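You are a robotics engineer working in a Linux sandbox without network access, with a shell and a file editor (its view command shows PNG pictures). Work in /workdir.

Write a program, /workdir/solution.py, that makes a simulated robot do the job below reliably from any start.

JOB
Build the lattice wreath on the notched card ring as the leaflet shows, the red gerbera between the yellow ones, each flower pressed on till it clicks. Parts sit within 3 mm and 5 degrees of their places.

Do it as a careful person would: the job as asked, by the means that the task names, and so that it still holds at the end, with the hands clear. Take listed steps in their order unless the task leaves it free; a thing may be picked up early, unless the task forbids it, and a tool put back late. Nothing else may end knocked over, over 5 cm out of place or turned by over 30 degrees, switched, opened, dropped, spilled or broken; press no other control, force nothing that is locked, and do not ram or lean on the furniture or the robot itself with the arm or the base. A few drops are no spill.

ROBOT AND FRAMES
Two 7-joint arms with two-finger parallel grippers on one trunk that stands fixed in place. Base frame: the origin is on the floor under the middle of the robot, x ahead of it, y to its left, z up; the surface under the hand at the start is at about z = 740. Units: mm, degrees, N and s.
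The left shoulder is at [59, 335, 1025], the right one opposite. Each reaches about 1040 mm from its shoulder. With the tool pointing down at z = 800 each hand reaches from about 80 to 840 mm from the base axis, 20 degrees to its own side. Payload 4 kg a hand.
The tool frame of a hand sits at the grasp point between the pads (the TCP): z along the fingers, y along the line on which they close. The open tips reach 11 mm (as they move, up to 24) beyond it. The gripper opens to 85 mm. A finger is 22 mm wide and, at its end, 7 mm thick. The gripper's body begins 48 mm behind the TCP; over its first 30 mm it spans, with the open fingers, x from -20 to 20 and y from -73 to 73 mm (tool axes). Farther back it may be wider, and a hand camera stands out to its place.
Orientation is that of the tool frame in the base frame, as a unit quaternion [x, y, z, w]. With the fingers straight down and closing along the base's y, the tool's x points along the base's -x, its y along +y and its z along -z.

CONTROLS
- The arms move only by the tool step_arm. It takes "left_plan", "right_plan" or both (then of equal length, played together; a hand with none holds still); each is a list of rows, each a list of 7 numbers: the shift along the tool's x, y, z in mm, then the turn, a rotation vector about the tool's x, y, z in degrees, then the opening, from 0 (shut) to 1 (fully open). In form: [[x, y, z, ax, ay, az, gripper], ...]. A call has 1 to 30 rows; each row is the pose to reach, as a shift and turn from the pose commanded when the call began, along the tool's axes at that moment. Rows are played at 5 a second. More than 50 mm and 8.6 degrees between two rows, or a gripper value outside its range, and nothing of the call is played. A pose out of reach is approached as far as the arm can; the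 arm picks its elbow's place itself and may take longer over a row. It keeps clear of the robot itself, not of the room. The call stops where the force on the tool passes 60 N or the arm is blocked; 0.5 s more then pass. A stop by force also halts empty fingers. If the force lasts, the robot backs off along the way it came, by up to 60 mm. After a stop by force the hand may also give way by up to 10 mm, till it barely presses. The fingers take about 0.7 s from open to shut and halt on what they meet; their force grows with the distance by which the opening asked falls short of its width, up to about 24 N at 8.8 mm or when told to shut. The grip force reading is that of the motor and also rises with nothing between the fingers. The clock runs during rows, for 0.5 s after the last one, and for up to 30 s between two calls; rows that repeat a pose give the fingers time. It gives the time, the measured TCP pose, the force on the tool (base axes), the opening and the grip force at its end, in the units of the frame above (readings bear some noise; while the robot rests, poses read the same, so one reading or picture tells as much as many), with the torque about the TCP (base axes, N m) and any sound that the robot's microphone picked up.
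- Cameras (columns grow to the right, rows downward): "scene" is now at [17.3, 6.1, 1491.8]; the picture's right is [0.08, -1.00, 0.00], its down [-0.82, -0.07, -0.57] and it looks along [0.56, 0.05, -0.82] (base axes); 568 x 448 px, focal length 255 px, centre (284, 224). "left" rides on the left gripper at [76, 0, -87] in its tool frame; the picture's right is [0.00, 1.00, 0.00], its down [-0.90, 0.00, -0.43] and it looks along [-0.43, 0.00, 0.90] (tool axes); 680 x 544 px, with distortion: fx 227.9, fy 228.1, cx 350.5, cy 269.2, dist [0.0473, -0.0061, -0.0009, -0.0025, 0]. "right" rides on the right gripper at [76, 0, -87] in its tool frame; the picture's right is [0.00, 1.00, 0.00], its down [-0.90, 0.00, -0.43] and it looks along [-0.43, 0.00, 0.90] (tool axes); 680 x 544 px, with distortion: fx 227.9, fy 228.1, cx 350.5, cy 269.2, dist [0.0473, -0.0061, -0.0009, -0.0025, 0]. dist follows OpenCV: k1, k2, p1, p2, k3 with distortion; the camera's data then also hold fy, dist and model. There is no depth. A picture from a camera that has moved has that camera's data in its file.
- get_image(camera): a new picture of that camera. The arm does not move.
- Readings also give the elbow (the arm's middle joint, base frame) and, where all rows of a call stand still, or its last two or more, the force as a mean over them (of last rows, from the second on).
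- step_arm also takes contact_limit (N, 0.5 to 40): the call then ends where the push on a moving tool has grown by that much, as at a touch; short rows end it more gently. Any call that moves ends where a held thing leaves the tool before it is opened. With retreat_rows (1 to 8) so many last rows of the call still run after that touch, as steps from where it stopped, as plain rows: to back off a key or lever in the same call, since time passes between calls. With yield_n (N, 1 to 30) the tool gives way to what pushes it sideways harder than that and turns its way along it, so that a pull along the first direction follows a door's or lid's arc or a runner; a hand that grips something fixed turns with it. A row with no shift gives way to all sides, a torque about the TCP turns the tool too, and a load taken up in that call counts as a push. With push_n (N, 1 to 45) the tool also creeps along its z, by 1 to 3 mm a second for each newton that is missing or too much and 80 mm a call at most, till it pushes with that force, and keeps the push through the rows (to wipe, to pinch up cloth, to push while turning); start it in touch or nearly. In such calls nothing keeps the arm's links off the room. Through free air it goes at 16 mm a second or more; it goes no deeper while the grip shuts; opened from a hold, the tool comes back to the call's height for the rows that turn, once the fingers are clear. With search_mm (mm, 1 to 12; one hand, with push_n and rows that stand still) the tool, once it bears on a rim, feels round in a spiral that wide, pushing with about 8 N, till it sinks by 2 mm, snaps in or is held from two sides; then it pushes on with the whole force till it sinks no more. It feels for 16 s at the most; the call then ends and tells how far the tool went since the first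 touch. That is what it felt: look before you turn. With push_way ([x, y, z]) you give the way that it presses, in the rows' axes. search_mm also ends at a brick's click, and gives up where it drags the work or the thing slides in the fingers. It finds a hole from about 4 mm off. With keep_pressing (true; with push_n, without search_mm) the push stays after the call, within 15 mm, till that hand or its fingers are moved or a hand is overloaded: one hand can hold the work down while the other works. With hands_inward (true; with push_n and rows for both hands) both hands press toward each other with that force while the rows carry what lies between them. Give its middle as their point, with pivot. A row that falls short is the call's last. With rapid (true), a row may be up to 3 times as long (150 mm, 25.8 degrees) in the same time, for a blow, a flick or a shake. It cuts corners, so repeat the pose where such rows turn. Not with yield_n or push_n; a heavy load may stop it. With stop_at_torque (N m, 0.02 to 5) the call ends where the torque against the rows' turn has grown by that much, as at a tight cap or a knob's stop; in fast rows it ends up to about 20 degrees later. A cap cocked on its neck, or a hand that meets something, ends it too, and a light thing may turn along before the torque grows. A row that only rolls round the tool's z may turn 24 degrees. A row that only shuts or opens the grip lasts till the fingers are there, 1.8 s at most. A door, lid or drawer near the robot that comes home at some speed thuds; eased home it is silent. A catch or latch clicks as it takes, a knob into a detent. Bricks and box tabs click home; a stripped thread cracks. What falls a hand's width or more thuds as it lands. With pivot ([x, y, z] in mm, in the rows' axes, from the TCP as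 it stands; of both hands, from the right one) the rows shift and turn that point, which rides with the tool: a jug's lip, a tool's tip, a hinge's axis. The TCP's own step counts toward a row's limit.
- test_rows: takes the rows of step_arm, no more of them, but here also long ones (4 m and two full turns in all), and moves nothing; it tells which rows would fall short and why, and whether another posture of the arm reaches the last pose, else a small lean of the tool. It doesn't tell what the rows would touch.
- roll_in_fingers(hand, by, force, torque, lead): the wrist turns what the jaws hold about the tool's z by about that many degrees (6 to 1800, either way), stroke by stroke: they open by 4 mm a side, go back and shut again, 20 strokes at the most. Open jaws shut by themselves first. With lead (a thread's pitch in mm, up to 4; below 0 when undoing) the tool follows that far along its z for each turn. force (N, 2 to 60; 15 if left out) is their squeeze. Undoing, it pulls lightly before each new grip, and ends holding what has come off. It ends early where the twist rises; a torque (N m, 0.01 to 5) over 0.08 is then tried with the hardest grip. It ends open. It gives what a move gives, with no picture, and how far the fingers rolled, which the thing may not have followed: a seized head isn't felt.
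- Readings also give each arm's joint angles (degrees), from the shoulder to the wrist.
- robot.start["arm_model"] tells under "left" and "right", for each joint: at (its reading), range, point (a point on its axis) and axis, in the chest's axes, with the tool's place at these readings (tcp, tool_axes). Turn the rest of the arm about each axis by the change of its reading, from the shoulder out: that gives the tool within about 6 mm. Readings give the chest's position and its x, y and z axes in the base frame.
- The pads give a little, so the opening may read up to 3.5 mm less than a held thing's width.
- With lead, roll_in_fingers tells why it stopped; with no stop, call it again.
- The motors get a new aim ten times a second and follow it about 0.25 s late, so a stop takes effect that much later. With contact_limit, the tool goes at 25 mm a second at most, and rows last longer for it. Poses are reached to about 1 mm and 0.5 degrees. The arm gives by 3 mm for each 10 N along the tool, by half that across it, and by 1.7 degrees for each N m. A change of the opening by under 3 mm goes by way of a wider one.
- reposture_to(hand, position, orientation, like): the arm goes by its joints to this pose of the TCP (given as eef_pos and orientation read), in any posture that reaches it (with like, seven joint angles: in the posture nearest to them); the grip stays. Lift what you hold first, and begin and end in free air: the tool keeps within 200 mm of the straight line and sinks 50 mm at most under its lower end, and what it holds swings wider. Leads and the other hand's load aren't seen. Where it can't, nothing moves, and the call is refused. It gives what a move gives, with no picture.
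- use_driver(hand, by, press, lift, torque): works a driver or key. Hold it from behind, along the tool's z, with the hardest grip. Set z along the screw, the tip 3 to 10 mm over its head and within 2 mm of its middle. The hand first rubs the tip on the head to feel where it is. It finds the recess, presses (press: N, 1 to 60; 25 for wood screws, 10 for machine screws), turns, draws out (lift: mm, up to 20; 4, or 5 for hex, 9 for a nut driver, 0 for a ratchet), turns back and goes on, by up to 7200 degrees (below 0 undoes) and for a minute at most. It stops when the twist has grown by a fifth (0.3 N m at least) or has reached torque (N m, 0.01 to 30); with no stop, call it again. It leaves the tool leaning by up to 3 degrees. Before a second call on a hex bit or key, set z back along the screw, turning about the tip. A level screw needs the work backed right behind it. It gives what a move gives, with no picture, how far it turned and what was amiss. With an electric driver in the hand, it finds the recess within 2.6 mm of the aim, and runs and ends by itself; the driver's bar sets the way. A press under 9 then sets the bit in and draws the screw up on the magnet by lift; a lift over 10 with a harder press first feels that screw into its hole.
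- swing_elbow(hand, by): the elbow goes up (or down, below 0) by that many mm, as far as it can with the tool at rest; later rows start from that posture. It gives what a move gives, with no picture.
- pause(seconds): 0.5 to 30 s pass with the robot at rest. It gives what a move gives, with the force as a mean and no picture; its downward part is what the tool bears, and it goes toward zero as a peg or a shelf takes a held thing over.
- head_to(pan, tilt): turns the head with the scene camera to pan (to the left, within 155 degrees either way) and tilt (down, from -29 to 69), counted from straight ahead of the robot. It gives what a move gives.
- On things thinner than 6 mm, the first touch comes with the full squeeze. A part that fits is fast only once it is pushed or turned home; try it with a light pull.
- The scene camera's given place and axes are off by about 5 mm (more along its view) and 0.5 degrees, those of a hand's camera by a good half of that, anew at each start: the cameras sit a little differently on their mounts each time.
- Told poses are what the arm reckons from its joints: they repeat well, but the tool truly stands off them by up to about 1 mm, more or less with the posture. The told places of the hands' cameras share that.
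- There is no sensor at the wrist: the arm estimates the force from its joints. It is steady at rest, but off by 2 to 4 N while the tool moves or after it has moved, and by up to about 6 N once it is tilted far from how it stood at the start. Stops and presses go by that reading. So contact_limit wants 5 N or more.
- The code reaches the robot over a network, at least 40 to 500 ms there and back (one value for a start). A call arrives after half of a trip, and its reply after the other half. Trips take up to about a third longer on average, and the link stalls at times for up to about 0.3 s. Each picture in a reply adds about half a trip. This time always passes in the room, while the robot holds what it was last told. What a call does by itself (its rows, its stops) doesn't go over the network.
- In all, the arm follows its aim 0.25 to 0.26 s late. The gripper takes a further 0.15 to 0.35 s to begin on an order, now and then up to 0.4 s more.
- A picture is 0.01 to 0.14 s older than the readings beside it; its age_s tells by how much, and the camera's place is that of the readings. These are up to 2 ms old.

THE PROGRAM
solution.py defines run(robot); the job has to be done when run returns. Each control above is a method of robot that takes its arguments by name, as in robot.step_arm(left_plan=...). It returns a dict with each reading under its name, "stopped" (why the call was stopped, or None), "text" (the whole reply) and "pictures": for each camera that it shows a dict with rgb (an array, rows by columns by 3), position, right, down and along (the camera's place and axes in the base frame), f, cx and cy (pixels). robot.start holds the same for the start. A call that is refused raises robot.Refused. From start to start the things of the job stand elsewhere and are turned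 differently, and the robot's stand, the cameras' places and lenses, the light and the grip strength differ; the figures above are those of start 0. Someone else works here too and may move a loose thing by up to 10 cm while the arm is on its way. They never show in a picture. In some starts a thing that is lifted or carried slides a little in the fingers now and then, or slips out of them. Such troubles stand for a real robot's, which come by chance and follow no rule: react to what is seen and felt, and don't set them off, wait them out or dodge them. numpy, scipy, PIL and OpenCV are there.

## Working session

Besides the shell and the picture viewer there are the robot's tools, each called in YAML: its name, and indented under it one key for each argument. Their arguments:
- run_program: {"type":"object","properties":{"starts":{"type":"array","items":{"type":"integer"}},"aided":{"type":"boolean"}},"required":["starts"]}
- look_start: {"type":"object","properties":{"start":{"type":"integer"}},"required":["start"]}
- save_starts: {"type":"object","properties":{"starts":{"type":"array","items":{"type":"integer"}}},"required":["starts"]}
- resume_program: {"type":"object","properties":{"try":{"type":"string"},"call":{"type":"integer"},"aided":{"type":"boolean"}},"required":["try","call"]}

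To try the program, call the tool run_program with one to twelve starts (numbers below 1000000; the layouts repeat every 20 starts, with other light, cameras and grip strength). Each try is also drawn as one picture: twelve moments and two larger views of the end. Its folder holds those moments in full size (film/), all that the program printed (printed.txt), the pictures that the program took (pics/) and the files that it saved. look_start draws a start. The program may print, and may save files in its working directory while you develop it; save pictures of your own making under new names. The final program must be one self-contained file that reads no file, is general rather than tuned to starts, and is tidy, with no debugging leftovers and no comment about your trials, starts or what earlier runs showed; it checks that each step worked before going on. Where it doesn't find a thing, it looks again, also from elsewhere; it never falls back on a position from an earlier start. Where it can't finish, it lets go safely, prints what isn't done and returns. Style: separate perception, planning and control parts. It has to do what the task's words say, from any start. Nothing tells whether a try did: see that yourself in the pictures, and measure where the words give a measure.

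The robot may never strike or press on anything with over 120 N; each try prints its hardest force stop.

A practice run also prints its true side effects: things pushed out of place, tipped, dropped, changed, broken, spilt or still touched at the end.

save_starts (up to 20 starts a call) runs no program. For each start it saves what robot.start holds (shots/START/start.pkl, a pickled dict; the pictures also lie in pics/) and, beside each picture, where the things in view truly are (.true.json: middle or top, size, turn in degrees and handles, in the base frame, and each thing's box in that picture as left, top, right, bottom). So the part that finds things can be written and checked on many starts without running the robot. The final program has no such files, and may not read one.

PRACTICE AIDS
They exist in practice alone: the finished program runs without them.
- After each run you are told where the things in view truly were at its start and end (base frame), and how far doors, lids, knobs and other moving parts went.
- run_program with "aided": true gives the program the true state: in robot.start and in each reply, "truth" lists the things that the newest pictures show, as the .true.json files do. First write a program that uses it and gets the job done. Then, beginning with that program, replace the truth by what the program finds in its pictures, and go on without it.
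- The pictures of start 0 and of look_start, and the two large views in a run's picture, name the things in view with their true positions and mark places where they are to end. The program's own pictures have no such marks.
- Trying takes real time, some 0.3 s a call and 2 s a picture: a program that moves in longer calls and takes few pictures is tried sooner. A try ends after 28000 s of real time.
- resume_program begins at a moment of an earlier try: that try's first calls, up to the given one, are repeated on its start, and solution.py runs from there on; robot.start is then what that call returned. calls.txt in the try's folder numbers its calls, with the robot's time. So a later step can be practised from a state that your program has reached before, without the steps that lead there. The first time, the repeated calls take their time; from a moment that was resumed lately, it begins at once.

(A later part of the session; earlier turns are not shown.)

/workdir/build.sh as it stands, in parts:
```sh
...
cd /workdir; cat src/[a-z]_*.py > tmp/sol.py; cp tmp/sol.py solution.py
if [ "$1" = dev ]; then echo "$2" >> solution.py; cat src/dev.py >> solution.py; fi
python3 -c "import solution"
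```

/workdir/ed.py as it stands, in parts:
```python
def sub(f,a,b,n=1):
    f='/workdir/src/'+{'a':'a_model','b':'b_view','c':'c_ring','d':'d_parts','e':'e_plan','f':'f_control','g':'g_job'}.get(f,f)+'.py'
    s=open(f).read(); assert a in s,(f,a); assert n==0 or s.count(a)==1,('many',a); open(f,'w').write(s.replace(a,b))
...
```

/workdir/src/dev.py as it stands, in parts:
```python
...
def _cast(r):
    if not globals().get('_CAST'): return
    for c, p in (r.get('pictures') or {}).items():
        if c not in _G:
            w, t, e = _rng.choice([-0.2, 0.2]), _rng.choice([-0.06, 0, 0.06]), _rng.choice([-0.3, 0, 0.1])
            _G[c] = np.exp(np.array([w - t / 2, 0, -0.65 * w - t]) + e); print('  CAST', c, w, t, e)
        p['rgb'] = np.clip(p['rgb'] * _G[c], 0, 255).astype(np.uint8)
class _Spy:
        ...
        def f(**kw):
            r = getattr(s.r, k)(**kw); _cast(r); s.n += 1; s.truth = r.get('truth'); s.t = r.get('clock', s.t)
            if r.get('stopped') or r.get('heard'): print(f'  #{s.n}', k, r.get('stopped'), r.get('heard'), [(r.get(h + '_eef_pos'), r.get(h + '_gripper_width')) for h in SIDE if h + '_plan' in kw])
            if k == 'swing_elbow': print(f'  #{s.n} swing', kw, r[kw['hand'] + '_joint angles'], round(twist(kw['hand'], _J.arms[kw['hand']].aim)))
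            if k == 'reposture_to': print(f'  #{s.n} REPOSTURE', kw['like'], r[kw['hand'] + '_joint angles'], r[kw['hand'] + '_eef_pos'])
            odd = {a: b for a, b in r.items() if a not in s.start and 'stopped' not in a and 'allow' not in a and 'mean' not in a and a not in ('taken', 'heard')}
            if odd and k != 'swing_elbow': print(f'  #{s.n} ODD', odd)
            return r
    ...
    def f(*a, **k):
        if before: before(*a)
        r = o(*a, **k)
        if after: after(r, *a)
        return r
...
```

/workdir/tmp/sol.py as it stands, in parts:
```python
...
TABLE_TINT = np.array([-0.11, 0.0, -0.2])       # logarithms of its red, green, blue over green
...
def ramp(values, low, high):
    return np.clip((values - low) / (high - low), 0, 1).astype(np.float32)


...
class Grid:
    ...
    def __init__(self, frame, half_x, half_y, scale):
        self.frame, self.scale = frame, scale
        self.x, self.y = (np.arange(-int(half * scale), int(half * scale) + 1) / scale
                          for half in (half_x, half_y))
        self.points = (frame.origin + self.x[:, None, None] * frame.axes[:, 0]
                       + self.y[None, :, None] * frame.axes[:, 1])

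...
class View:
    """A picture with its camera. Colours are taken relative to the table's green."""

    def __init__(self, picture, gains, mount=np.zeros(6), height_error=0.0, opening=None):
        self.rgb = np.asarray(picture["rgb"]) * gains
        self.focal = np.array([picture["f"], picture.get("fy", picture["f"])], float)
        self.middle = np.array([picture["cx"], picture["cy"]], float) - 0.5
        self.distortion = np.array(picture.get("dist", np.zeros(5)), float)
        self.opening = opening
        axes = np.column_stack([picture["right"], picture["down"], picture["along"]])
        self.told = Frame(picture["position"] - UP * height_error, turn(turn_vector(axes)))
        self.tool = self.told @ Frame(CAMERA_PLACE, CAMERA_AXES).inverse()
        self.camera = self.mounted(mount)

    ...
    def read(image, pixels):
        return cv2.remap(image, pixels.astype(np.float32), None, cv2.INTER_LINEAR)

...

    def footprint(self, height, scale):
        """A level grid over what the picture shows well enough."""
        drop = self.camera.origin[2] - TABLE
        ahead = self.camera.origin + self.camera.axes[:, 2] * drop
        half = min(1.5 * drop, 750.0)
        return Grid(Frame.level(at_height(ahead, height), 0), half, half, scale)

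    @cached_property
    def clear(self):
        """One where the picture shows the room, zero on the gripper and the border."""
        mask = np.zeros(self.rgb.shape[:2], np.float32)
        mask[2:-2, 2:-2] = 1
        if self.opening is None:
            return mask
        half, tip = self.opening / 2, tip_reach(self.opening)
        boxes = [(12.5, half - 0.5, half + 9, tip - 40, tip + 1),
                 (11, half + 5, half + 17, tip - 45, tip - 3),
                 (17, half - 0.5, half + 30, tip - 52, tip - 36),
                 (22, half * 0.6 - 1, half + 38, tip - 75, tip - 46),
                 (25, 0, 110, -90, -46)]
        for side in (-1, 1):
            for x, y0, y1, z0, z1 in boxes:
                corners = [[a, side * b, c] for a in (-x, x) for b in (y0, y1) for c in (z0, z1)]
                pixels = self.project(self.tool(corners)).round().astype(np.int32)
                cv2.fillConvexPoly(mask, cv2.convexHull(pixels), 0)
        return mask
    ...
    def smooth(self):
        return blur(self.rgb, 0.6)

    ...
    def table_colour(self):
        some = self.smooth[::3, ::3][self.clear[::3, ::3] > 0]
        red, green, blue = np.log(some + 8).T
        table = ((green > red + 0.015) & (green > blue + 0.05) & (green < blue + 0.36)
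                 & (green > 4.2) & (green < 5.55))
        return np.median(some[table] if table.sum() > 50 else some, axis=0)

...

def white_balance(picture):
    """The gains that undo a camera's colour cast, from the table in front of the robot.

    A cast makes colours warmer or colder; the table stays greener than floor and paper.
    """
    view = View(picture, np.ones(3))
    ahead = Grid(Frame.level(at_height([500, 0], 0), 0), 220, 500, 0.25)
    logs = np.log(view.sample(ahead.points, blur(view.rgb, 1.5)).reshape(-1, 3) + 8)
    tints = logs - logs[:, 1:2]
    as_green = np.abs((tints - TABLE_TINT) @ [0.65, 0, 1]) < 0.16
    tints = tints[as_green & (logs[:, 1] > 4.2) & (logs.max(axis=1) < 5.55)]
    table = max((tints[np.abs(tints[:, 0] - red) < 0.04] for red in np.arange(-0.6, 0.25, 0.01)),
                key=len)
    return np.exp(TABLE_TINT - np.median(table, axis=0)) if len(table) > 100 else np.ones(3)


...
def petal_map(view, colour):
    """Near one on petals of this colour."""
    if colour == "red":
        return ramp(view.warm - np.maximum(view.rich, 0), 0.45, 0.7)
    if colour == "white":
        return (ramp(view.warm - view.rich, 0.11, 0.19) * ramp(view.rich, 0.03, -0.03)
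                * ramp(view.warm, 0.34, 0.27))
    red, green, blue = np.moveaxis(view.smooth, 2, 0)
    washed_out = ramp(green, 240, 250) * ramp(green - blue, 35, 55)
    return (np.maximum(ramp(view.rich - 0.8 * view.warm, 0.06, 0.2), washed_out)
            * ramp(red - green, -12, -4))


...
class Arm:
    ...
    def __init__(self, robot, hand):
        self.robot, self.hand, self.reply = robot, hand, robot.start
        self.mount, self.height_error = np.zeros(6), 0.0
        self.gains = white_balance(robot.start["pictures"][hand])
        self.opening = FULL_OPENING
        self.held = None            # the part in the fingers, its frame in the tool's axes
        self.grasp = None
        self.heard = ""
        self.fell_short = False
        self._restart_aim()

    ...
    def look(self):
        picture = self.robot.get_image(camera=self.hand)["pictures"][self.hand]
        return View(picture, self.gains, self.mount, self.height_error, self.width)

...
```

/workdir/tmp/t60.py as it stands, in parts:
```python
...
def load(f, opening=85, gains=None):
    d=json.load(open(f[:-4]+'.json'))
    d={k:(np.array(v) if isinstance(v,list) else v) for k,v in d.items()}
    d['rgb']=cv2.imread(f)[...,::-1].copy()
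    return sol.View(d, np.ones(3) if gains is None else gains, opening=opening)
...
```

run_program:
  starts: [1040,1041,1042,1043,1044,1045,1046,1047]
  aided: true

```text
start 1040: the program ran to its end; ended at 844 s after 430 calls; force stops 0; side effects: none; picture: runs/033_start1040/film.png
truly, at the start (base frame, mm): notched card ring middle [397.0, 50.0, 766.0], turned -90.0 degrees; long lattice stick middle [365.0, -127.0, 757.0], turned 1.0 degrees; long lattice stick middle [366.0, -154.0, 757.0], turned 1.0 degrees; long lattice stick middle [367.0, -181.0, 757.0], turned 1.0 degrees; short lattice stick middle [369.0, -289.0, 757.0], turned 1.0 degrees; short lattice stick middle [635.0, -183.0, 743.0], turned 111.0 degrees; long lattice stick middle [367.0, -208.0, 757.0], turned 1.0 degrees; long lattice stick middle [368.0, -235.0, 757.0], turned 1.0 degrees; long lattice stick middle [368.0, -262.0, 757.0], turned 1.0 degrees; short lattice stick middle [370.0, -343.0, 757.0], turned 1.0 degrees; short lattice stick middle [441.0, -473.0, 743.0], turned 166.0 degrees; bronze plait middle [405.0, 377.0, 747.0], turned -89.0 degrees; fern sprig middle [601.0, 145.0, 744.0], turned 90.0 degrees; fern sprig middle [669.0, -1.0, 744.0], turned -87.0 degrees; fern sprig middle [597.0, -142.0, 749.0], turned -169.0 degrees; fern sprig middle [637.0, -280.0, 744.0], turned 153.0 degrees
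truly, at the end (base frame, mm): notched card ring middle [393.0, 45.0, 766.0], turned -89.0 degrees; long lattice stick middle [393.0, 45.0, 748.0], turned 91.0 degrees; long lattice stick middle [431.0, 45.0, 748.0], turned 91.0 degrees; long lattice stick middle [355.0, 44.0, 748.0], turned 91.0 degrees; short lattice stick middle [318.0, 44.0, 748.0], turned 91.0 degrees; short lattice stick middle [469.0, 46.0, 748.0], turned 91.0 degrees; long lattice stick middle [393.0, 45.0, 755.0], turned -179.0 degrees; long lattice stick middle [393.0, 7.0, 755.0], turned -179.0 degrees; long lattice stick middle [392.0, 83.0, 755.0], turned -179.0 degrees; short lattice stick middle [392.0, 121.0, 755.0], turned 1.0 degrees; short lattice stick middle [394.0, -31.0, 755.0], turned -179.0 degrees; bronze plait middle [393.0, 45.0, 767.0], turned -89.0 degrees; fern sprig middle [519.0, 74.0, 778.0], turned 93.0 degrees; fern sprig middle [368.0, -82.0, 778.0], turned 179.0 degrees; fern sprig middle [264.0, 56.0, 778.0], turned -106.0 degrees; fern sprig middle [379.0, 173.0, 778.0], turned 16.0 degrees

start 1041: the program ran to its end; ended at 812 s after 409 calls; force stops 0; side effects: none; picture: runs/033_start1041/film.png
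truly, at the start (base frame, mm): notched card ring middle [447.0, -18.0, 766.0], turned -90.0 degrees; long lattice stick middle [429.0, -227.0, 757.0], turned -5.0 degrees; long lattice stick middle [426.0, -254.0, 757.0], turned -5.0 degrees; long lattice stick middle [424.0, -281.0, 757.0], turned -5.0 degrees; short lattice stick middle [414.0, -388.0, 757.0], turned -5.0 degrees; short lattice stick middle [411.0, -415.0, 757.0], turned -5.0 degrees; long lattice stick middle [421.0, -308.0, 757.0], turned -5.0 degrees; long lattice stick middle [419.0, -335.0, 757.0], turned -5.0 degrees; long lattice stick middle [416.0, -362.0, 757.0], turned -5.0 degrees; short lattice stick middle [702.0, -292.0, 743.0], turned -155.0 degrees; short lattice stick middle [624.0, -502.0, 743.0], turned 178.0 degrees; bronze plait middle [428.0, 344.0, 747.0], turned -88.0 degrees; fern sprig middle [651.0, 113.0, 744.0], turned -106.0 degrees; fern sprig middle [651.0, -38.0, 744.0], turned -71.0 degrees; fern sprig middle [720.0, -314.0, 744.0], turned 26.0 degrees; fern sprig middle [630.0, -435.0, 744.0], turned -14.0 degrees
truly, at the end (base frame, mm): notched card ring middle [452.0, -16.0, 766.0], turned -90.0 degrees; long lattice stick middle [453.0, -16.0, 748.0], turned 90.0 degrees; long lattice stick middle [491.0, -17.0, 748.0], turned 90.0 degrees; long lattice stick middle [414.0, -16.0, 748.0], turned 90.0 degrees; short lattice stick middle [377.0, -16.0, 748.0], turned 90.0 degrees; short lattice stick middle [453.0, -92.0, 755.0], turned 0.0 degrees; long lattice stick middle [452.0, -16.0, 755.0], turned 0.0 degrees; long lattice stick middle [453.0, -54.0, 755.0], turned 0.0 degrees; long lattice stick middle [452.0, 22.0, 755.0], turned 0.0 degrees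; short lattice stick middle [528.0, -17.0, 748.0], turned -90.0 degrees; short lattice stick middle [453.0, 60.0, 755.0], turned 180.0 degrees; bronze plait middle [453.0, -15.0, 767.0], turned -90.0 degrees; fern sprig middle [324.0, -3.0, 778.0], turned -106.0 degrees; fern sprig middle [426.0, -143.0, 778.0], turned 178.0 degrees; fern sprig middle [579.0, 11.0, 778.0], turned 92.0 degrees; fern sprig middle [440.0, 113.0, 778.0], turned 16.0 degrees

start 1042: the program ran to its end; ended at 654 s after 408 calls; force stops 0; side effects: none; picture: runs/033_start1042/film.png
truly, at the start (base frame, mm): notched card ring middle [497.0, 100.0, 766.0], turned -90.0 degrees; long lattice stick middle [479.0, -86.0, 757.0], turned 0.0 degrees; long lattice stick middle [479.0, -113.0, 757.0], turned 0.0 degrees; long lattice stick middle [478.0, -140.0, 757.0], turned 0.0 degrees; short lattice stick middle [478.0, -248.0, 757.0], turned 0.0 degrees; short lattice stick middle [478.0, -275.0, 757.0], turned 0.0 degrees; long lattice stick middle [478.0, -167.0, 757.0], turned 0.0 degrees; long lattice stick middle [478.0, -194.0, 757.0], turned 0.0 degrees; long lattice stick middle [478.0, -221.0, 757.0], turned 0.0 degrees; short lattice stick middle [442.0, -412.0, 743.0], turned -7.0 degrees; short lattice stick middle [815.0, -236.0, 747.0], turned -163.0 degrees; bronze plait middle [484.0, 438.0, 747.0], turned -89.0 degrees; fern sprig middle [689.0, 219.0, 744.0], turned 100.0 degrees; fern sprig middle [718.0, 26.0, 744.0], turned 110.0 degrees; fern sprig middle [701.0, -113.0, 744.0], turned -160.0 degrees; fern sprig middle [753.0, -256.0, 744.0], turned 175.0 degrees
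truly, at the end (base frame, mm): notched card ring middle [497.0, 105.0, 766.0], turned -89.0 degrees; long lattice stick middle [496.0, 143.0, 755.0], turned -179.0 degrees; long lattice stick middle [497.0, 106.0, 748.0], turned -89.0 degrees; long lattice stick middle [535.0, 106.0, 748.0], turned -89.0 degrees; short lattice stick middle [573.0, 106.0, 748.0], turned -89.0 degrees; short lattice stick middle [421.0, 104.0, 748.0], turned 91.0 degrees; long lattice stick middle [459.0, 105.0, 748.0], turned 91.0 degrees; long lattice stick middle [498.0, 105.0, 755.0], turned -179.0 degrees; long lattice stick middle [498.0, 67.0, 755.0], turned 1.0 degrees; short lattice stick middle [498.0, 29.0, 755.0], turned 1.0 degrees; short lattice stick middle [497.0, 181.0, 755.0], turned -179.0 degrees; bronze plait middle [497.0, 106.0, 767.0], turned -89.0 degrees; fern sprig middle [623.0, 134.0, 778.0], turned 93.0 degrees; fern sprig middle [482.0, 234.0, 778.0], turned 16.0 degrees; fern sprig middle [369.0, 117.0, 778.0], turned -105.0 degrees; fern sprig middle [472.0, -23.0, 778.0], turned 180.0 degrees

start 1043: the program ran to its end; ended at 767 s after 456 calls; force stops 0; side effects: none; picture: runs/033_start1043/film.png
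truly, at the start (base frame, mm): notched card ring middle [486.0, -2.0, 766.0], turned -89.0 degrees; long lattice stick middle [466.0, -184.0, 757.0], turned 1.0 degrees; long lattice stick middle [467.0, -211.0, 757.0], turned 1.0 degrees; long lattice stick middle [467.0, -238.0, 757.0], turned 1.0 degrees; short lattice stick middle [470.0, -346.0, 757.0], turned 1.0 degrees; short lattice stick middle [529.0, -511.0, 743.0], turned 9.0 degrees; long lattice stick middle [468.0, -265.0, 757.0], turned 1.0 degrees; long lattice stick middle [469.0, -292.0, 757.0], turned 1.0 degrees; long lattice stick middle [469.0, -319.0, 757.0], turned 1.0 degrees; short lattice stick middle [706.0, -378.0, 743.0], turned -90.0 degrees; short lattice stick middle [472.0, -427.0, 757.0], turned 1.0 degrees; bronze plait middle [487.0, 345.0, 747.0], turned -87.0 degrees; fern sprig middle [704.0, 138.0, 744.0], turned -86.0 degrees; fern sprig middle [700.0, -19.0, 744.0], turned -94.0 degrees; fern sprig middle [708.0, -159.0, 744.0], turned -120.0 degrees; fern sprig middle [741.0, -339.0, 748.0], turned 32.0 degrees
truly, at the end (base frame, mm): notched card ring middle [428.0, -26.0, 766.0], turned -90.0 degrees; long lattice stick middle [427.0, -27.0, 748.0], turned 90.0 degrees; long lattice stick middle [465.0, -26.0, 748.0], turned 90.0 degrees; long lattice stick middle [389.0, -27.0, 748.0], turned 90.0 degrees; short lattice stick middle [503.0, -26.0, 748.0], turned 90.0 degrees; short lattice stick middle [428.0, -102.0, 755.0], turned 0.0 degrees; long lattice stick middle [427.0, -26.0, 755.0], turned 0.0 degrees; long lattice stick middle [427.0, -65.0, 755.0], turned 0.0 degrees; long lattice stick middle [427.0, 11.0, 755.0], turned 0.0 degrees; short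 lattice stick middle [426.0, 50.0, 755.0], turned 0.0 degrees; short lattice stick middle [352.0, -27.0, 748.0], turned 91.0 degrees; bronze plait middle [427.0, -28.0, 767.0], turned -90.0 degrees; fern sprig middle [401.0, -154.0, 778.0], turned 179.0 degrees; fern sprig middle [298.0, -14.0, 778.0], turned -106.0 degrees; fern sprig middle [414.0, 102.0, 778.0], turned 16.0 degrees; fern sprig middle [553.0, 2.0, 778.0], turned 93.0 degrees

start 1044: the program ran to its end; ended at 663 s after 408 calls; force stops 0; side effects: none; picture: runs/033_start1044/film.png
truly, at the start (base frame, mm): notched card ring middle [379.0, -57.0, 766.0], turned -88.0 degrees; long lattice stick middle [379.0, -241.0, 757.0], turned 1.0 degrees; long lattice stick middle [380.0, -268.0, 757.0], turned 1.0 degrees; long lattice stick middle [380.0, -295.0, 757.0], turned 1.0 degrees; short lattice stick middle [381.0, -403.0, 757.0], turned 1.0 degrees; short lattice stick middle [385.0, -580.0, 743.0], turned -19.0 degrees; long lattice stick middle [380.0, -322.0, 757.0], turned 1.0 degrees; long lattice stick middle [380.0, -349.0, 757.0], turned 1.0 degrees; long lattice stick middle [381.0, -376.0, 757.0], turned 1.0 degrees; short lattice stick middle [381.0, -457.0, 757.0], turned 1.0 degrees; short lattice stick middle [602.0, -401.0, 746.0], turned 82.0 degrees; bronze plait middle [395.0, 298.0, 747.0], turned -89.0 degrees; fern sprig middle [579.0, -11.0, 744.0], turned -99.0 degrees; fern sprig middle [649.0, -21.0, 744.0], turned 85.0 degrees; fern sprig middle [601.0, -174.0, 744.0], turned 40.0 degrees; fern sprig middle [577.0, -495.0, 744.0], turned 102.0 degrees
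truly, at the end (base frame, mm): notched card ring middle [381.0, -58.0, 766.0], turned -87.0 degrees; long lattice stick middle [381.0, -58.0, 748.0], turned 93.0 degrees; long lattice stick middle [419.0, -56.0, 748.0], turned 93.0 degrees; long lattice stick middle [343.0, -60.0, 748.0], turned 93.0 degrees; short lattice stick middle [305.0, -62.0, 748.0], turned 93.0 degrees; short lattice stick middle [376.0, 18.0, 755.0], turned 3.0 degrees; long lattice stick middle [381.0, -58.0, 755.0], turned 3.0 degrees; long lattice stick middle [383.0, -96.0, 755.0], turned 3.0 degrees; long lattice stick middle [379.0, -20.0, 755.0], turned 3.0 degrees; short lattice stick middle [385.0, -134.0, 755.0], turned 3.0 degrees; short lattice stick middle [457.0, -55.0, 748.0], turned 93.0 degrees; bronze plait middle [382.0, -58.0, 767.0], turned -87.0 degrees; fern sprig middle [361.0, -186.0, 778.0], turned -179.0 degrees; fern sprig middle [360.0, 70.0, 778.0], turned 19.0 degrees; fern sprig middle [506.0, -24.0, 778.0], turned 95.0 degrees; fern sprig middle [251.0, -53.0, 778.0], turned -103.0 degrees

start 1045: the program ran to its end; ended at 189 s after 107 calls; force stops 0; side effects: none; picture: runs/033_start1045/film.png
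truly, at the start (base frame, mm): notched card ring middle [434.0, 19.0, 766.0], turned -92.0 degrees; long lattice stick middle [441.0, -176.0, 757.0], turned -8.0 degrees; long lattice stick middle [437.0, -202.0, 757.0], turned -8.0 degrees; long lattice stick middle [433.0, -229.0, 757.0], turned -8.0 degrees; short lattice stick middle [419.0, -336.0, 757.0], turned -8.0 degrees; short lattice stick middle [415.0, -363.0, 757.0], turned -8.0 degrees; long lattice stick middle [430.0, -256.0, 757.0], turned -8.0 degrees; long lattice stick middle [426.0, -283.0, 757.0], turned -8.0 degrees; long lattice stick middle [423.0, -309.0, 757.0], turned -8.0 degrees; short lattice stick middle [649.0, -355.0, 747.0], turned 99.0 degrees; short lattice stick middle [384.0, -485.0, 746.0], turned 38.0 degrees; bronze plait middle [460.0, 378.0, 747.0], turned -91.0 degrees; fern sprig middle [653.0, 189.0, 744.0], turned -95.0 degrees; fern sprig middle [630.0, 8.0, 744.0], turned -84.0 degrees; fern sprig middle [735.0, -264.0, 744.0], turned -77.0 degrees; fern sprig middle [636.0, -343.0, 744.0], turned 177.0 degrees
truly, at the end (base frame, mm): notched card ring middle [434.0, 19.0, 766.0], turned -92.0 degrees; long lattice stick middle [441.0, -176.0, 757.0], turned -8.0 degrees; long lattice stick middle [437.0, -202.0, 757.0], turned -8.0 degrees; long lattice stick middle [433.0, -229.0, 757.0], turned -8.0 degrees; short lattice stick middle [419.0, -336.0, 757.0], turned -8.0 degrees; short lattice stick middle [415.0, -363.0, 757.0], turned -8.0 degrees; long lattice stick middle [430.0, -256.0, 757.0], turned -8.0 degrees; long lattice stick middle [426.0, -283.0, 757.0], turned -8.0 degrees; long lattice stick middle [423.0, -309.0, 757.0], turned -8.0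 degrees; short lattice stick middle [649.0, -355.0, 747.0], turned 99.0 degrees; short lattice stick middle [384.0, -485.0, 746.0], turned 38.0 degrees; bronze plait middle [460.0, 378.0, 747.0], turned -91.0 degrees; fern sprig middle [653.0, 189.0, 744.0], turned -95.0 degrees; fern sprig middle [630.0, 8.0, 744.0], turned -84.0 degrees; fern sprig middle [735.0, -264.0, 744.0], turned -77.0 degrees; fern sprig middle [636.0, -343.0, 744.0], turned 177.0 degrees

start 1046: the program ran to its end; ended at 122 s after 64 calls; force stops 0; side effects: none; picture: runs/033_start1046/film.png
truly, at the start (base frame, mm): notched card ring middle [397.0, 0.0, 766.0], turned -90.0 degrees; long lattice stick middle [388.0, -193.0, 757.0], turned 0.0 degrees; long lattice stick middle [388.0, -220.0, 757.0], turned 0.0 degrees; long lattice stick middle [388.0, -247.0, 757.0], turned 0.0 degrees; short lattice stick middle [405.0, -538.0, 743.0], turned 11.0 degrees; short lattice stick middle [388.0, -382.0, 757.0], turned 0.0 degrees; long lattice stick middle [388.0, -274.0, 757.0], turned 0.0 degrees; long lattice stick middle [388.0, -301.0, 757.0], turned 0.0 degrees; long lattice stick middle [388.0, -328.0, 757.0], turned 0.0 degrees; short lattice stick middle [388.0, -409.0, 757.0], turned 0.0 degrees; short lattice stick middle [619.0, -387.0, 743.0], turned 83.0 degrees; bronze plait middle [401.0, 337.0, 747.0], turned -90.0 degrees; fern sprig middle [611.0, 197.0, 744.0], turned 98.0 degrees; fern sprig middle [697.0, -319.0, 744.0], turned 45.0 degrees; fern sprig middle [572.0, -209.0, 744.0], turned -40.0 degrees; fern sprig middle [599.0, -338.0, 744.0], turned -101.0 degrees
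truly, at the end (base frame, mm): notched card ring middle [397.0, 0.0, 766.0], turned -90.0 degrees; long lattice stick middle [388.0, -193.0, 757.0], turned 0.0 degrees; long lattice stick middle [388.0, -220.0, 757.0], turned 0.0 degrees; long lattice stick middle [388.0, -247.0, 757.0], turned 0.0 degrees; short lattice stick middle [405.0, -538.0, 743.0], turned 11.0 degrees; short lattice stick middle [388.0, -382.0, 757.0], turned 0.0 degrees; long lattice stick middle [388.0, -274.0, 757.0], turned 0.0 degrees; long lattice stick middle [388.0, -301.0, 757.0], turned 0.0 degrees; long lattice stick middle [388.0, -328.0, 757.0], turned 0.0 degrees; short lattice stick middle [388.0, -409.0, 757.0], turned 0.0 degrees; short lattice stick middle [619.0, -387.0, 743.0], turned 83.0 degrees; bronze plait middle [401.0, 337.0, 747.0], turned -90.0 degrees; fern sprig middle [611.0, 197.0, 744.0], turned 98.0 degrees; fern sprig middle [697.0, -319.0, 744.0], turned 45.0 degrees; fern sprig middle [572.0, -209.0, 744.0], turned -40.0 degrees; fern sprig middle [599.0, -338.0, 744.0], turned -101.0 degrees

start 1047: the program ran to its end; ended at 1493 s after 835 calls; force stops 1, the hardest at 60 N; side effects: none; picture: runs/033_start1047/film.png
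truly, at the start (base frame, mm): notched card ring middle [397.0, -50.0, 766.0], turned -90.0 degrees; long lattice stick middle [370.0, -226.0, 757.0], turned 2.0 degrees; long lattice stick middle [371.0, -253.0, 757.0], turned 2.0 degrees; long lattice stick middle [372.0, -280.0, 757.0], turned 2.0 degrees; short lattice stick middle [375.0, -387.0, 757.0], turned 2.0 degrees; short lattice stick middle [376.0, -414.0, 757.0], turned 2.0 degrees; long lattice stick middle [373.0, -306.0, 757.0], turned 2.0 degrees; long lattice stick middle [373.0, -333.0, 757.0], turned 2.0 degrees; long lattice stick middle [374.0, -360.0, 757.0], turned 2.0 degrees; short lattice stick middle [687.0, -452.0, 743.0], turned -101.0 degrees; short lattice stick middle [463.0, -603.0, 743.0], turned 176.0 degrees; bronze plait middle [389.0, 308.0, 747.0], turned -90.0 degrees; fern sprig middle [622.0, 18.0, 744.0], turned 13.0 degrees; fern sprig middle [561.0, -345.0, 744.0], turned -87.0 degrees; fern sprig middle [653.0, -311.0, 744.0], turned -103.0 degrees; fern sprig middle [614.0, -486.0, 744.0], turned -16.0 degrees
truly, at the end (base frame, mm): notched card ring middle [392.0, -49.0, 766.0], turned -89.0 degrees; long lattice stick middle [392.0, -49.0, 748.0], turned 91.0 degrees; long lattice stick middle [430.0, -48.0, 748.0], turned 91.0 degrees; long lattice stick middle [354.0, -49.0, 748.0], turned 91.0 degrees; short lattice stick middle [468.0, -49.0, 748.0], turned 90.0 degrees; short lattice stick middle [316.0, -49.0, 748.0], turned 90.0 degrees; long lattice stick middle [392.0, -49.0, 755.0], turned 1.0 degrees; long lattice stick middle [392.0, -86.0, 755.0], turned 1.0 degrees; long lattice stick middle [391.0, -11.0, 755.0], turned 0.0 degrees; short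 lattice stick middle [392.0, 28.0, 755.0], turned 1.0 degrees; short lattice stick middle [392.0, -125.0, 755.0], turned -179.0 degrees; bronze plait middle [391.0, -49.0, 767.0], turned -89.0 degrees; fern sprig middle [262.0, -37.0, 778.0], turned -106.0 degrees; fern sprig middle [377.0, 81.0, 778.0], turned 17.0 degrees; fern sprig middle [518.0, -20.0, 778.0], turned 93.0 degrees; fern sprig middle [366.0, -175.0, 778.0], turned 179.0 degrees
```

```bash
cd /workdir; for d in runs/033_*; do echo "== $d"; grep -h "CAST" $d/printed.txt | tr '\n' ';'; echo; grep -h "Trouble\|Stopped\|built" $d/printed.txt | sort | uniq -c | sort -rn | head -8; done
```

```text
== runs/033_start1040
  CAST scene 0.2 0.0 -0.3;  CAST right -0.2 0.06 -0.3;  CAST left -0.2 -0.06 0.1;
      1 The wreath is built.
== runs/033_start1041
  CAST scene -0.2 -0.06 0.1;  CAST right -0.2 -0.06 0.0;  CAST left -0.2 0.06 0.1;
      1 Trouble with a fern: it slipped out of the fingers
      1 The wreath is built.
== runs/033_start1042
  CAST scene -0.2 -0.06 0.0;  CAST right 0.2 -0.06 0.0;  CAST left -0.2 0.06 0.0;
      1 The wreath is built.
== runs/033_start1043
  CAST scene -0.2 0.06 -0.3;  CAST right -0.2 0.06 0.1;  CAST left -0.2 -0.06 0.0;
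      1 Trouble with a red flower: it slipped out of the fingers
      1 The wreath is built.
== runs/033_start1044
  CAST scene 0.2 0.06 0.1;  CAST right -0.2 0.0 0.1;  CAST left -0.2 0.0 0.0;
      1 The wreath is built.
== runs/033_start1045
  CAST scene 0.2 -0.06 0.1;  CAST right 0.2 -0.06 -0.3;  CAST left 0.2 0.0 0.1;
      9 Trouble with the set-up of the left hand: the ring doesn't show from close by
      3 Trouble with the set-up of the left hand: the views of the ring don't agree
      1 Stopped: the set-up of the left hand failed 12 times. Not done: sticks (10), plait (1), ferns (4), flowers (5).
== runs/033_start1046
  CAST scene -0.2 -0.06 0.0;  CAST right 0.2 0.06 0.1;  CAST left 0.2 0.06 0.1;
     12 Trouble with the set-up of the left hand: the ring doesn't show from close by
      1 Stopped: the set-up of the left hand failed 12 times. Not done: sticks (10), plait (1), ferns (4), flowers (5).
== runs/033_start1047
  CAST scene 0.2 -0.06 0.0;  CAST right 0.2 -0.06 0.1;  CAST left 0.2 0.0 0.1;
     16 Trouble with a white flower: it isn't where it was seen
     13 Trouble with a yellow flower: it isn't where it was seen
      6 Trouble with a white flower: out of reach
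      3 Trouble with the set-up of the right hand: the ring doesn't show from close by
      2 Trouble: GAVE UP a white flower
      1 Trouble: GAVE UP a yellow flower
      1 Trouble with the set-up of the right hand: the views of the ring don't agree
      1 Trouble with the set-up of the left hand: the ring doesn't show from close by
```

```bash
cd /workdir; sed -n 88,290p src/c_ring.py; ls runs/033_start1046/pics | head -20 | tr '\n' ' '; ls runs/032_start86/pics/*right.png | head -8
```

```text
        frame, end = slot.frame, STICK_LENGTH[slot.kind] / 2 + NOTCH_PLAY
        for way in (-1, 1):
            for side in (-1, 1):
                for along in np.arange(slot.free_span + 6, end - 2, 2.5):
                    points.append(frame([way * along, side * NOTCH_WIDTH / 2, 0]))
                    normals.append(-side * frame.axes[:, 1])
                points.append(frame([way * end, side, 0]))
                normals.append(-way * frame.axes[:, 0])
    return np.array(points) * [1, 1, 0] + UP * RING_HEIGHT, np.array(normals)


def picture_normals(view, points, normals):
    """Pixels of points on level lines, and the lines' normals in the picture."""
    pixels = view.project(points)
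    along = unit(view.project(points + np.cross(normals, UP)) - pixels)
    across = view.project(points + normals) - pixels
    return pixels, unit(across - along * (across * along).sum(axis=1, keepdims=True))


def match_outline(view, ring, filled, reach):
    """Looks for the top face's edges within so many pixels of where they should be."""
    points, normals = ring_outline(filled)
    pixels, across = picture_normals(view, ring(points), normals @ ring.axes.T)
    steps = np.arange(-reach - 1, reach + 1.01, 0.5)
    lines = pixels[:, None] + across[:, None] * steps[:, None]
    values = view.read(view.bright, lines)
    seen = view.read(view.clear, lines).min(axis=1) > 0.99
    index, drop = row_peaks(values[:, :-3] - values[:, 3:])
    pixels = pixels + across * (steps[0] + 0.5 * (index + 1.5))[:, None]
    found = seen & (drop > 6)
    return Edges(points[found], pixels[found], across[found], np.ones(found.sum()), seen.sum())


def stick_middles(view, points, along, reach):
    """Looks sideways from each point for a stick: its middle, if found, and if in sight."""
    across = unit(np.cross(along, points - view.camera.origin))
    steps = np.arange(-reach - 5.5, reach + 5.51, 0.5)
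    straw, clear = view.sample(points[:, None] + across[:, None] * steps[:, None],
                               view.straw, view.clear)
    rise = straw[:, 6:] - straw[:, :-6]
    up, down = np.maximum(rise[:, :-14], 0), np.maximum(-rise[:, 14:], 0)
    index, contrast = row_peaks(2 * up * down / (up + down + 1e-6))
    middles = points + across * (steps[0] + 0.5 * (index + 10))[:, None]
    seen = clear.min(axis=1) > 0.99
    return middles, seen & (contrast > max(0.15, 0.55 * np.percentile(contrast * seen, 94))), seen


def match_lattice(view, ring, filled, reach):
    """Looks for the laid sticks within so many mm of where they should be."""
    rows = [(slot.frame, np.arange(8 - slot.free_span, slot.free_span - 8, 5)) for slot in filled]
    points = np.concatenate([f.origin + np.outer(x, f.axes[:, 0]) for f, x in rows])
    along = np.concatenate([np.tile(f.axes[:, 0], (len(x), 1)) for f, x in rows]) @ ring.axes.T
    middles, found, seen = stick_middles(view, ring(points), along, reach)
    pixels, across = picture_normals(view, middles, np.cross(UP, along))
    return Edges(points[found], pixels[found], across[found], np.zeros(found.sum()), seen.sum())


def fit_ring(view, ring, filled=(), slack=1.0):
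    """Refines the ring's frame on its edges and its sticks; None if they aren't there.

    A full lattice is enough by itself, and the plait hides the edges from then on.
    Slack is how far, in mm, the camera's own place may be off.
    """
    change = np.zeros(7)
    stiffness = np.array([0.01, 0.01, 3 / slack, 20 / slack, 20 / slack, 0.05, 3])
    for reach in (6, 3, 2):
        frame = ring.moved(change[:3], change[3:6])
        edges = match_lattice(view, frame, filled, reach) if filled else None
        if len(filled) < len(SLOTS):
            outline = match_outline(view, frame, filled, reach)
            edges = edges + outline if edges else outline
        if len(edges.points) < 40:
            return None

        def misses(x):
            return edges.misses(view, ring.moved(x[:3], x[3:6]), x[6])

        change = least_squares(lambda x: np.r_[misses(x), x * stiffness], change,
                               loss="soft_l1", f_scale=0.3, max_nfev=25).x
    agreeing = np.abs(misses(change)) < 0.8
    if agreeing.sum() < max(35, 0.42 * edges.expected):
        return None
    return ring.moved(change[:3], change[3:6]), edges.those(agreeing)


def best_ring_yaw(view, middle, near, filled):
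    """The turn, within 45 degrees of near, at which the notches or the sticks show."""
    def evidence(yaw):
        ring, total = Frame.level(middle, yaw), 0.0
        for slot in filled or SLOTS:
            if filled:
                along, lift, image = np.arange(-80.0, 81, 8), 0.0, view.straw
            else:
                along = np.outer([-1, 1], slot.free_span + np.arange(4, 16, 2)).ravel()
                lift, image = RING_HEIGHT - LAYER_HEIGHT[slot.layer], -view.bright
            local = [[[x, y, lift] for x in along] for y in (-10, 0, 10)]
            values, clear = view.sample((ring @ slot.frame)(local), image, view.clear)
            total += ((values[1] - values[::2].max(axis=0)) * clear.min(axis=0)).sum()
        return total
    return max(near + np.arange(-45, 45, 1.5), key=evidence)


def lattice_phase(view, guess):
    """The frame nearest to the guess whose cells are those of the full lattice in view."""
    grid = Grid(guess.moved(UP * np.mean(LAYER_HEIGHT)), 120, 120, 0.5)
    straw = ramp(view.sample(grid.points, view.straw), 0, 1)
    ridges = straw - blur(straw, 5)

    def wave(yaw):
        cells = (grid.points - guess.origin) @ heading(yaw) / NOTCH_PITCH
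        return (ridges * np.exp(2j * np.pi * cells)).sum()

    yaw = max(guess.yaw + np.arange(-45.0, 45), key=lambda a: abs(wave(a) * wave(a + 90)))
    shift = sum(heading(a) * np.angle(wave(a)) for a in (yaw, yaw + 90)) * NOTCH_PITCH / (2 * np.pi)
    return Frame.level(guess.origin + shift, yaw)


def step_to_lattice(view, ring):
    """The lattice repeats: steps the frame by whole cells till its sticks match best."""
    def match(frame):
        edges = match_lattice(view, frame, SLOTS, 3)
        return len(edges.points) - 0.4 * edges.expected + 9 * (frame is ring)

    for _ in range(4):
        steps = [ring @ Frame.level(NOTCH_PITCH * way.round(), 0)
                 for way in heading(np.arange(0, 360, 45.0))]
        best = max([ring] + steps, key=match)
        if best is ring:
            break
        ring = best
    return ring


def locate_ring(view, guess, filled=(), slack=1.0, search=False):
    """The ring's frame and edges in this view, looked for afresh if it has moved."""
    fit = None if search else fit_ring(view, guess, filled, slack)
    if len(filled) == len(SLOTS):
        frame = fit[0] if fit else lattice_phase(view, guess)
        stepped = step_to_lattice(view, frame)
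        return fit if fit and stepped is frame else fit_ring(view, stepped, filled)
    if fit and level_distance(fit[0].origin, guess.origin) < 3:
        return fit
    for middle in find_hoops(view):
        if level_distance(middle, guess.origin) < 150:
            yaw = best_ring_yaw(view, middle, guess.yaw, filled)
            return fit_ring(view, Frame.level(middle, yaw), filled, slack) or fit
    return fit


def turn_to_pegs(views, ring):
    """The notches repeat every quarter turn; the pegs tell which quarter is meant."""
    def evidence(frame):
        total = 0.0
        for view in views:
            for foot in frame(PEGS):
                shaft = foot + np.outer(np.arange(PEG_HEIGHT - 12, PEG_HEIGHT, 2), UP)
                across = unit(np.cross(UP, foot - view.camera.origin))
                lines = shaft + across * np.array([-5, 0, 5])[:, None, None]
                warm, clear = view.sample(lines, view.warm, view.clear)
                total += (np.maximum(warm[1] - warm[::2].max(axis=0), 0) * clear.min(axis=0)).sum()
        return total
    return max((Frame.level(ring.origin, ring.yaw + 90 * k) for k in range(4)), key=evidence)


def sight_ring(view, guess):
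    """The empty ring's frame and edges, for a camera whose seat isn't known yet, or None."""
    for ahead in (0, -6, 6, -12, 12):
        view.camera = view.mounted(np.array([0, 0, ahead, 0, 0, 0.0]))
        fit = locate_ring(view, guess, slack=30, search=True)
        if fit and len(fit[1].points) > 0.8 * fit[1].expected:
            return fit
    return None


def solve_mount(views, fits):
    """The camera's seat and the ring's frame on which these fits agree, or None."""
    fits = [(view, *fit) for view, fit in zip(views, fits) if fit]
    if len(fits) < 3:
        return None
    first = Frame.level(at_height(fits[0][1].origin, 0), fits[0][1].yaw)
    arm_stiffness = np.array([1.2, 1.2, 1.2, 6, 6, 6, 1])

    def ring_of(x):
        return first.moved([x[6], x[7], 0], UP * x[8])

    def residuals(x):
        own = x[9:].reshape(-1, 7)
        parts = [x[:6] * [0.15, 0.15, 0.15, 1.5, 1.5, 1.5], (own * arm_stiffness).ravel()]
        for (view, _, edges), error in zip(fits, own):
            camera = view.mounted(x[:6]).moved(error[:3], error[3:6])
            misses = edges.misses(view, ring_of(x), error[6], camera)
            parts.append(misses / (1 + (misses / 0.4) ** 2) ** 0.25)
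        return np.concatenate(parts)

    x = least_squares(residuals, np.zeros(9 + 7 * len(fits)), method="lm", ftol=1e-5).x
    if np.abs(x[9:].reshape(-1, 7)[:, :3]).max() > 2.0:
        return None
    return x[:6], ring_of(x)


def calibrate_mount(views, guess):
    """How a hand's camera sits, from views of the empty ring: (mount, ring) or None."""
    rough = solve_mount(views, [sight_ring(view, guess) for view in views])
000_left.json 000_left.png 000_right.json 000_right.png 000_scene.json 000_scene.png 005_scene.json 005_scene.png 007_scene.json 007_scene.png 009_left.json 009_left.png 013_scene.json 013_scene.png 015_left.json 015_left.png 019_scene.json 019_scene.png 021_left.json 021_left.png runs/032_start86/pics/000_right.png
runs/032_start86/pics/033_right.png
runs/032_start86/pics/038_right.png
runs/032_start86/pics/040_right.png
runs/032_start86/pics/043_right.png
runs/032_start86/pics/045_right.png
runs/032_start86/pics/049_right.png
runs/032_start86/pics/052_right.png
```

```bash
cd /workdir/tmp; python3 - <<'E'
import cv2,numpy as np
def cast(f,w,t,e):
    return np.clip(cv2.imread(f)*np.exp(np.array([w-t/2,0,-0.65*w-t])+e)[::-1],0,255).astype(np.uint8)
a=cv2.imread('../runs/032_start86/pics/033_right.png'); b=cast('../runs/033_start1046/pics/009_left.png',0.2,0.06,0.1); c=cv2.imread('../runs/033_start1046/pics/009_left.png')
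top=np.hstack([a,b,c]); bot=np.dstack([top[...,2]]*3)
cv2.imwrite('o.png',cv2.resize(np.vstack([top[:400],bot[:400]]),None,fx=0.8,fy=0.8,interpolation=cv2.INTER_AREA))
E
```

```text
(no output)
```

View /workdir/tmp/o.png

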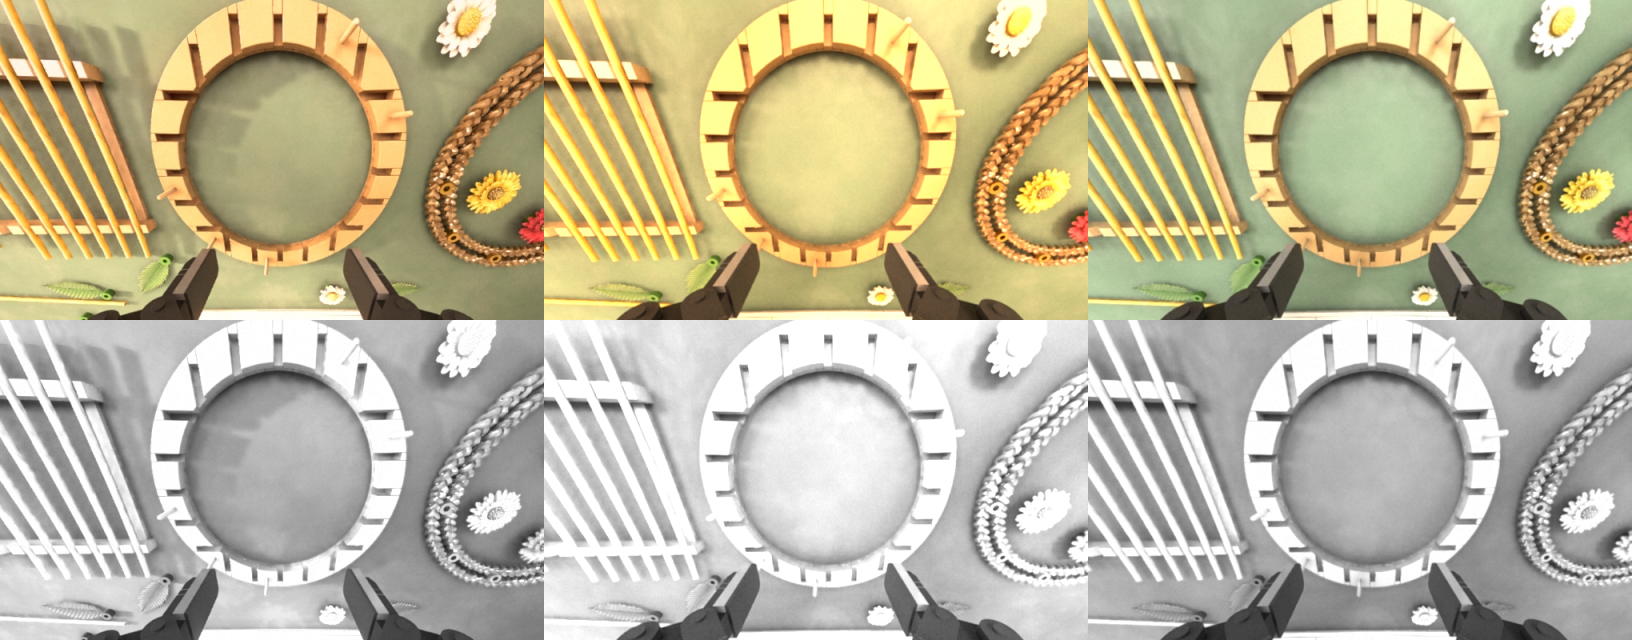

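```bash
cd /workdir; python3 - <<'E'
import sys; sys.path.insert(0,'/workdir')
from ed import *
sub('b','''    def __init__(self, picture, gains, mount=np.zeros(6), height_error=0.0, opening=None):
        self.rgb = np.asarray(picture["rgb"]) * gains
''','''    def __init__(self, picture, cast, mount=np.zeros(6), height_error=0.0, opening=None):
        self.rgb, self.cast = np.asarray(picture["rgb"]), cast
''')
sub('b','''        red, green, blue = np.log(some + 8).T
''','''        red, green, blue = (np.log(some + 8) - self.cast).T
''')
sub('b','''    @cached_property
    def leafy(self):
        """Near one on the ferns."""
        red, green = self.smooth[..., 0], self.smooth[..., 1]
        return (ramp(self.rich - 1.2 * self.warm, 0.06, 0.18) * ramp(green - red, 4, 12)
''','''    @cached_property
    def greener(self):
        """Green less red, without the camera's cast, which fades out in the highlights."""
        red, green = self.smooth[..., 0], self.smooth[..., 1]
        return green - red * np.exp(-self.cast[0] * ramp(red, 235, 195))

    @cached_property
    def leafy(self):
        """Near one on the ferns."""
        return (ramp(self.rich - 1.2 * self.warm, 0.06, 0.18) * ramp(self.greener, 4, 12)
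''')
sub('b','''def white_balance(picture):
    """The gains that undo a camera's colour cast, from the table in front of the robot.
''','''def colour_cast(picture):
    """The logarithms of a camera's colour gains, from the table in front of the robot.
''')
sub('b','view = View(picture, np.ones(3))','view = View(picture, np.zeros(3))')
sub('b','return np.exp(TABLE_TINT - np.median(table, axis=0)) if len(table) > 100 else np.ones(3)','return np.median(table, axis=0) - TABLE_TINT if len(table) > 100 else np.zeros(3)')
sub('d','''    red, green, blue = np.moveaxis(view.smooth, 2, 0)
''','''    green, blue = view.smooth[..., 1], view.smooth[..., 2]
''')
sub('d','ramp(red - green, -12, -4))','ramp(view.greener, 12, 4))')
sub('f','self.gains, self.mount','self.cast, self.mount')
sub('f','self.gains = white_balance(','self.cast = colour_cast(')
sub('g','white_balance(','colour_cast(')
s=open('src/dev.py').read()
s=s.replace("w, t, e = _rng.choice([-0.2, 0.2]), _rng.choice([-0.06, 0, 0.06]), _rng.choice([-0.3, 0, 0.1])","w, t, e = _rng.choice([-0.2, 0.16, 0.16]), _rng.choice([-0.05, 0, 0.05]), _rng.choice([-0.2, -0.05])")
open('src/dev.py','w').write(s)
E
./build.sh; python3 tmp/undefined.py tmp/sol.py; cd tmp; cat > t65.py <<'E'
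import sys, json, cv2, numpy as np, sol
def pic(f):
    d={k:(np.array(v) if isinstance(v,list) else v) for k,v in json.load(open(f[:-4]+'.json')).items()}
    d['rgb']=cv2.imread(f)[...,::-1].copy(); return d
c=sol.colour_cast(pic('../runs/032_start86/pics/000_right.png')); print(c)
v=sol.View(pic('../runs/032_start86/pics/461_right.png'),c,opening=85); print(v.table_colour, v.leafy.dtype)
cv2.imwrite('o.png',np.hstack([v.rgb[...,::-1],np.dstack([(m*255).astype(np.uint8) for m in (sol.petal_map(v,'yellow'),v.leafy,sol.petal_map(v,'red'))])])[:400])
E
python3 t65.py; cd ..; ./build.sh dev "_CAST = 1"
```

```text
unused globals ['Slot', 'run']
unused methods []
long lines []
[ 0.13453566  0.         -0.10434752]
[147.47984  143.52109  102.593155] float32
```

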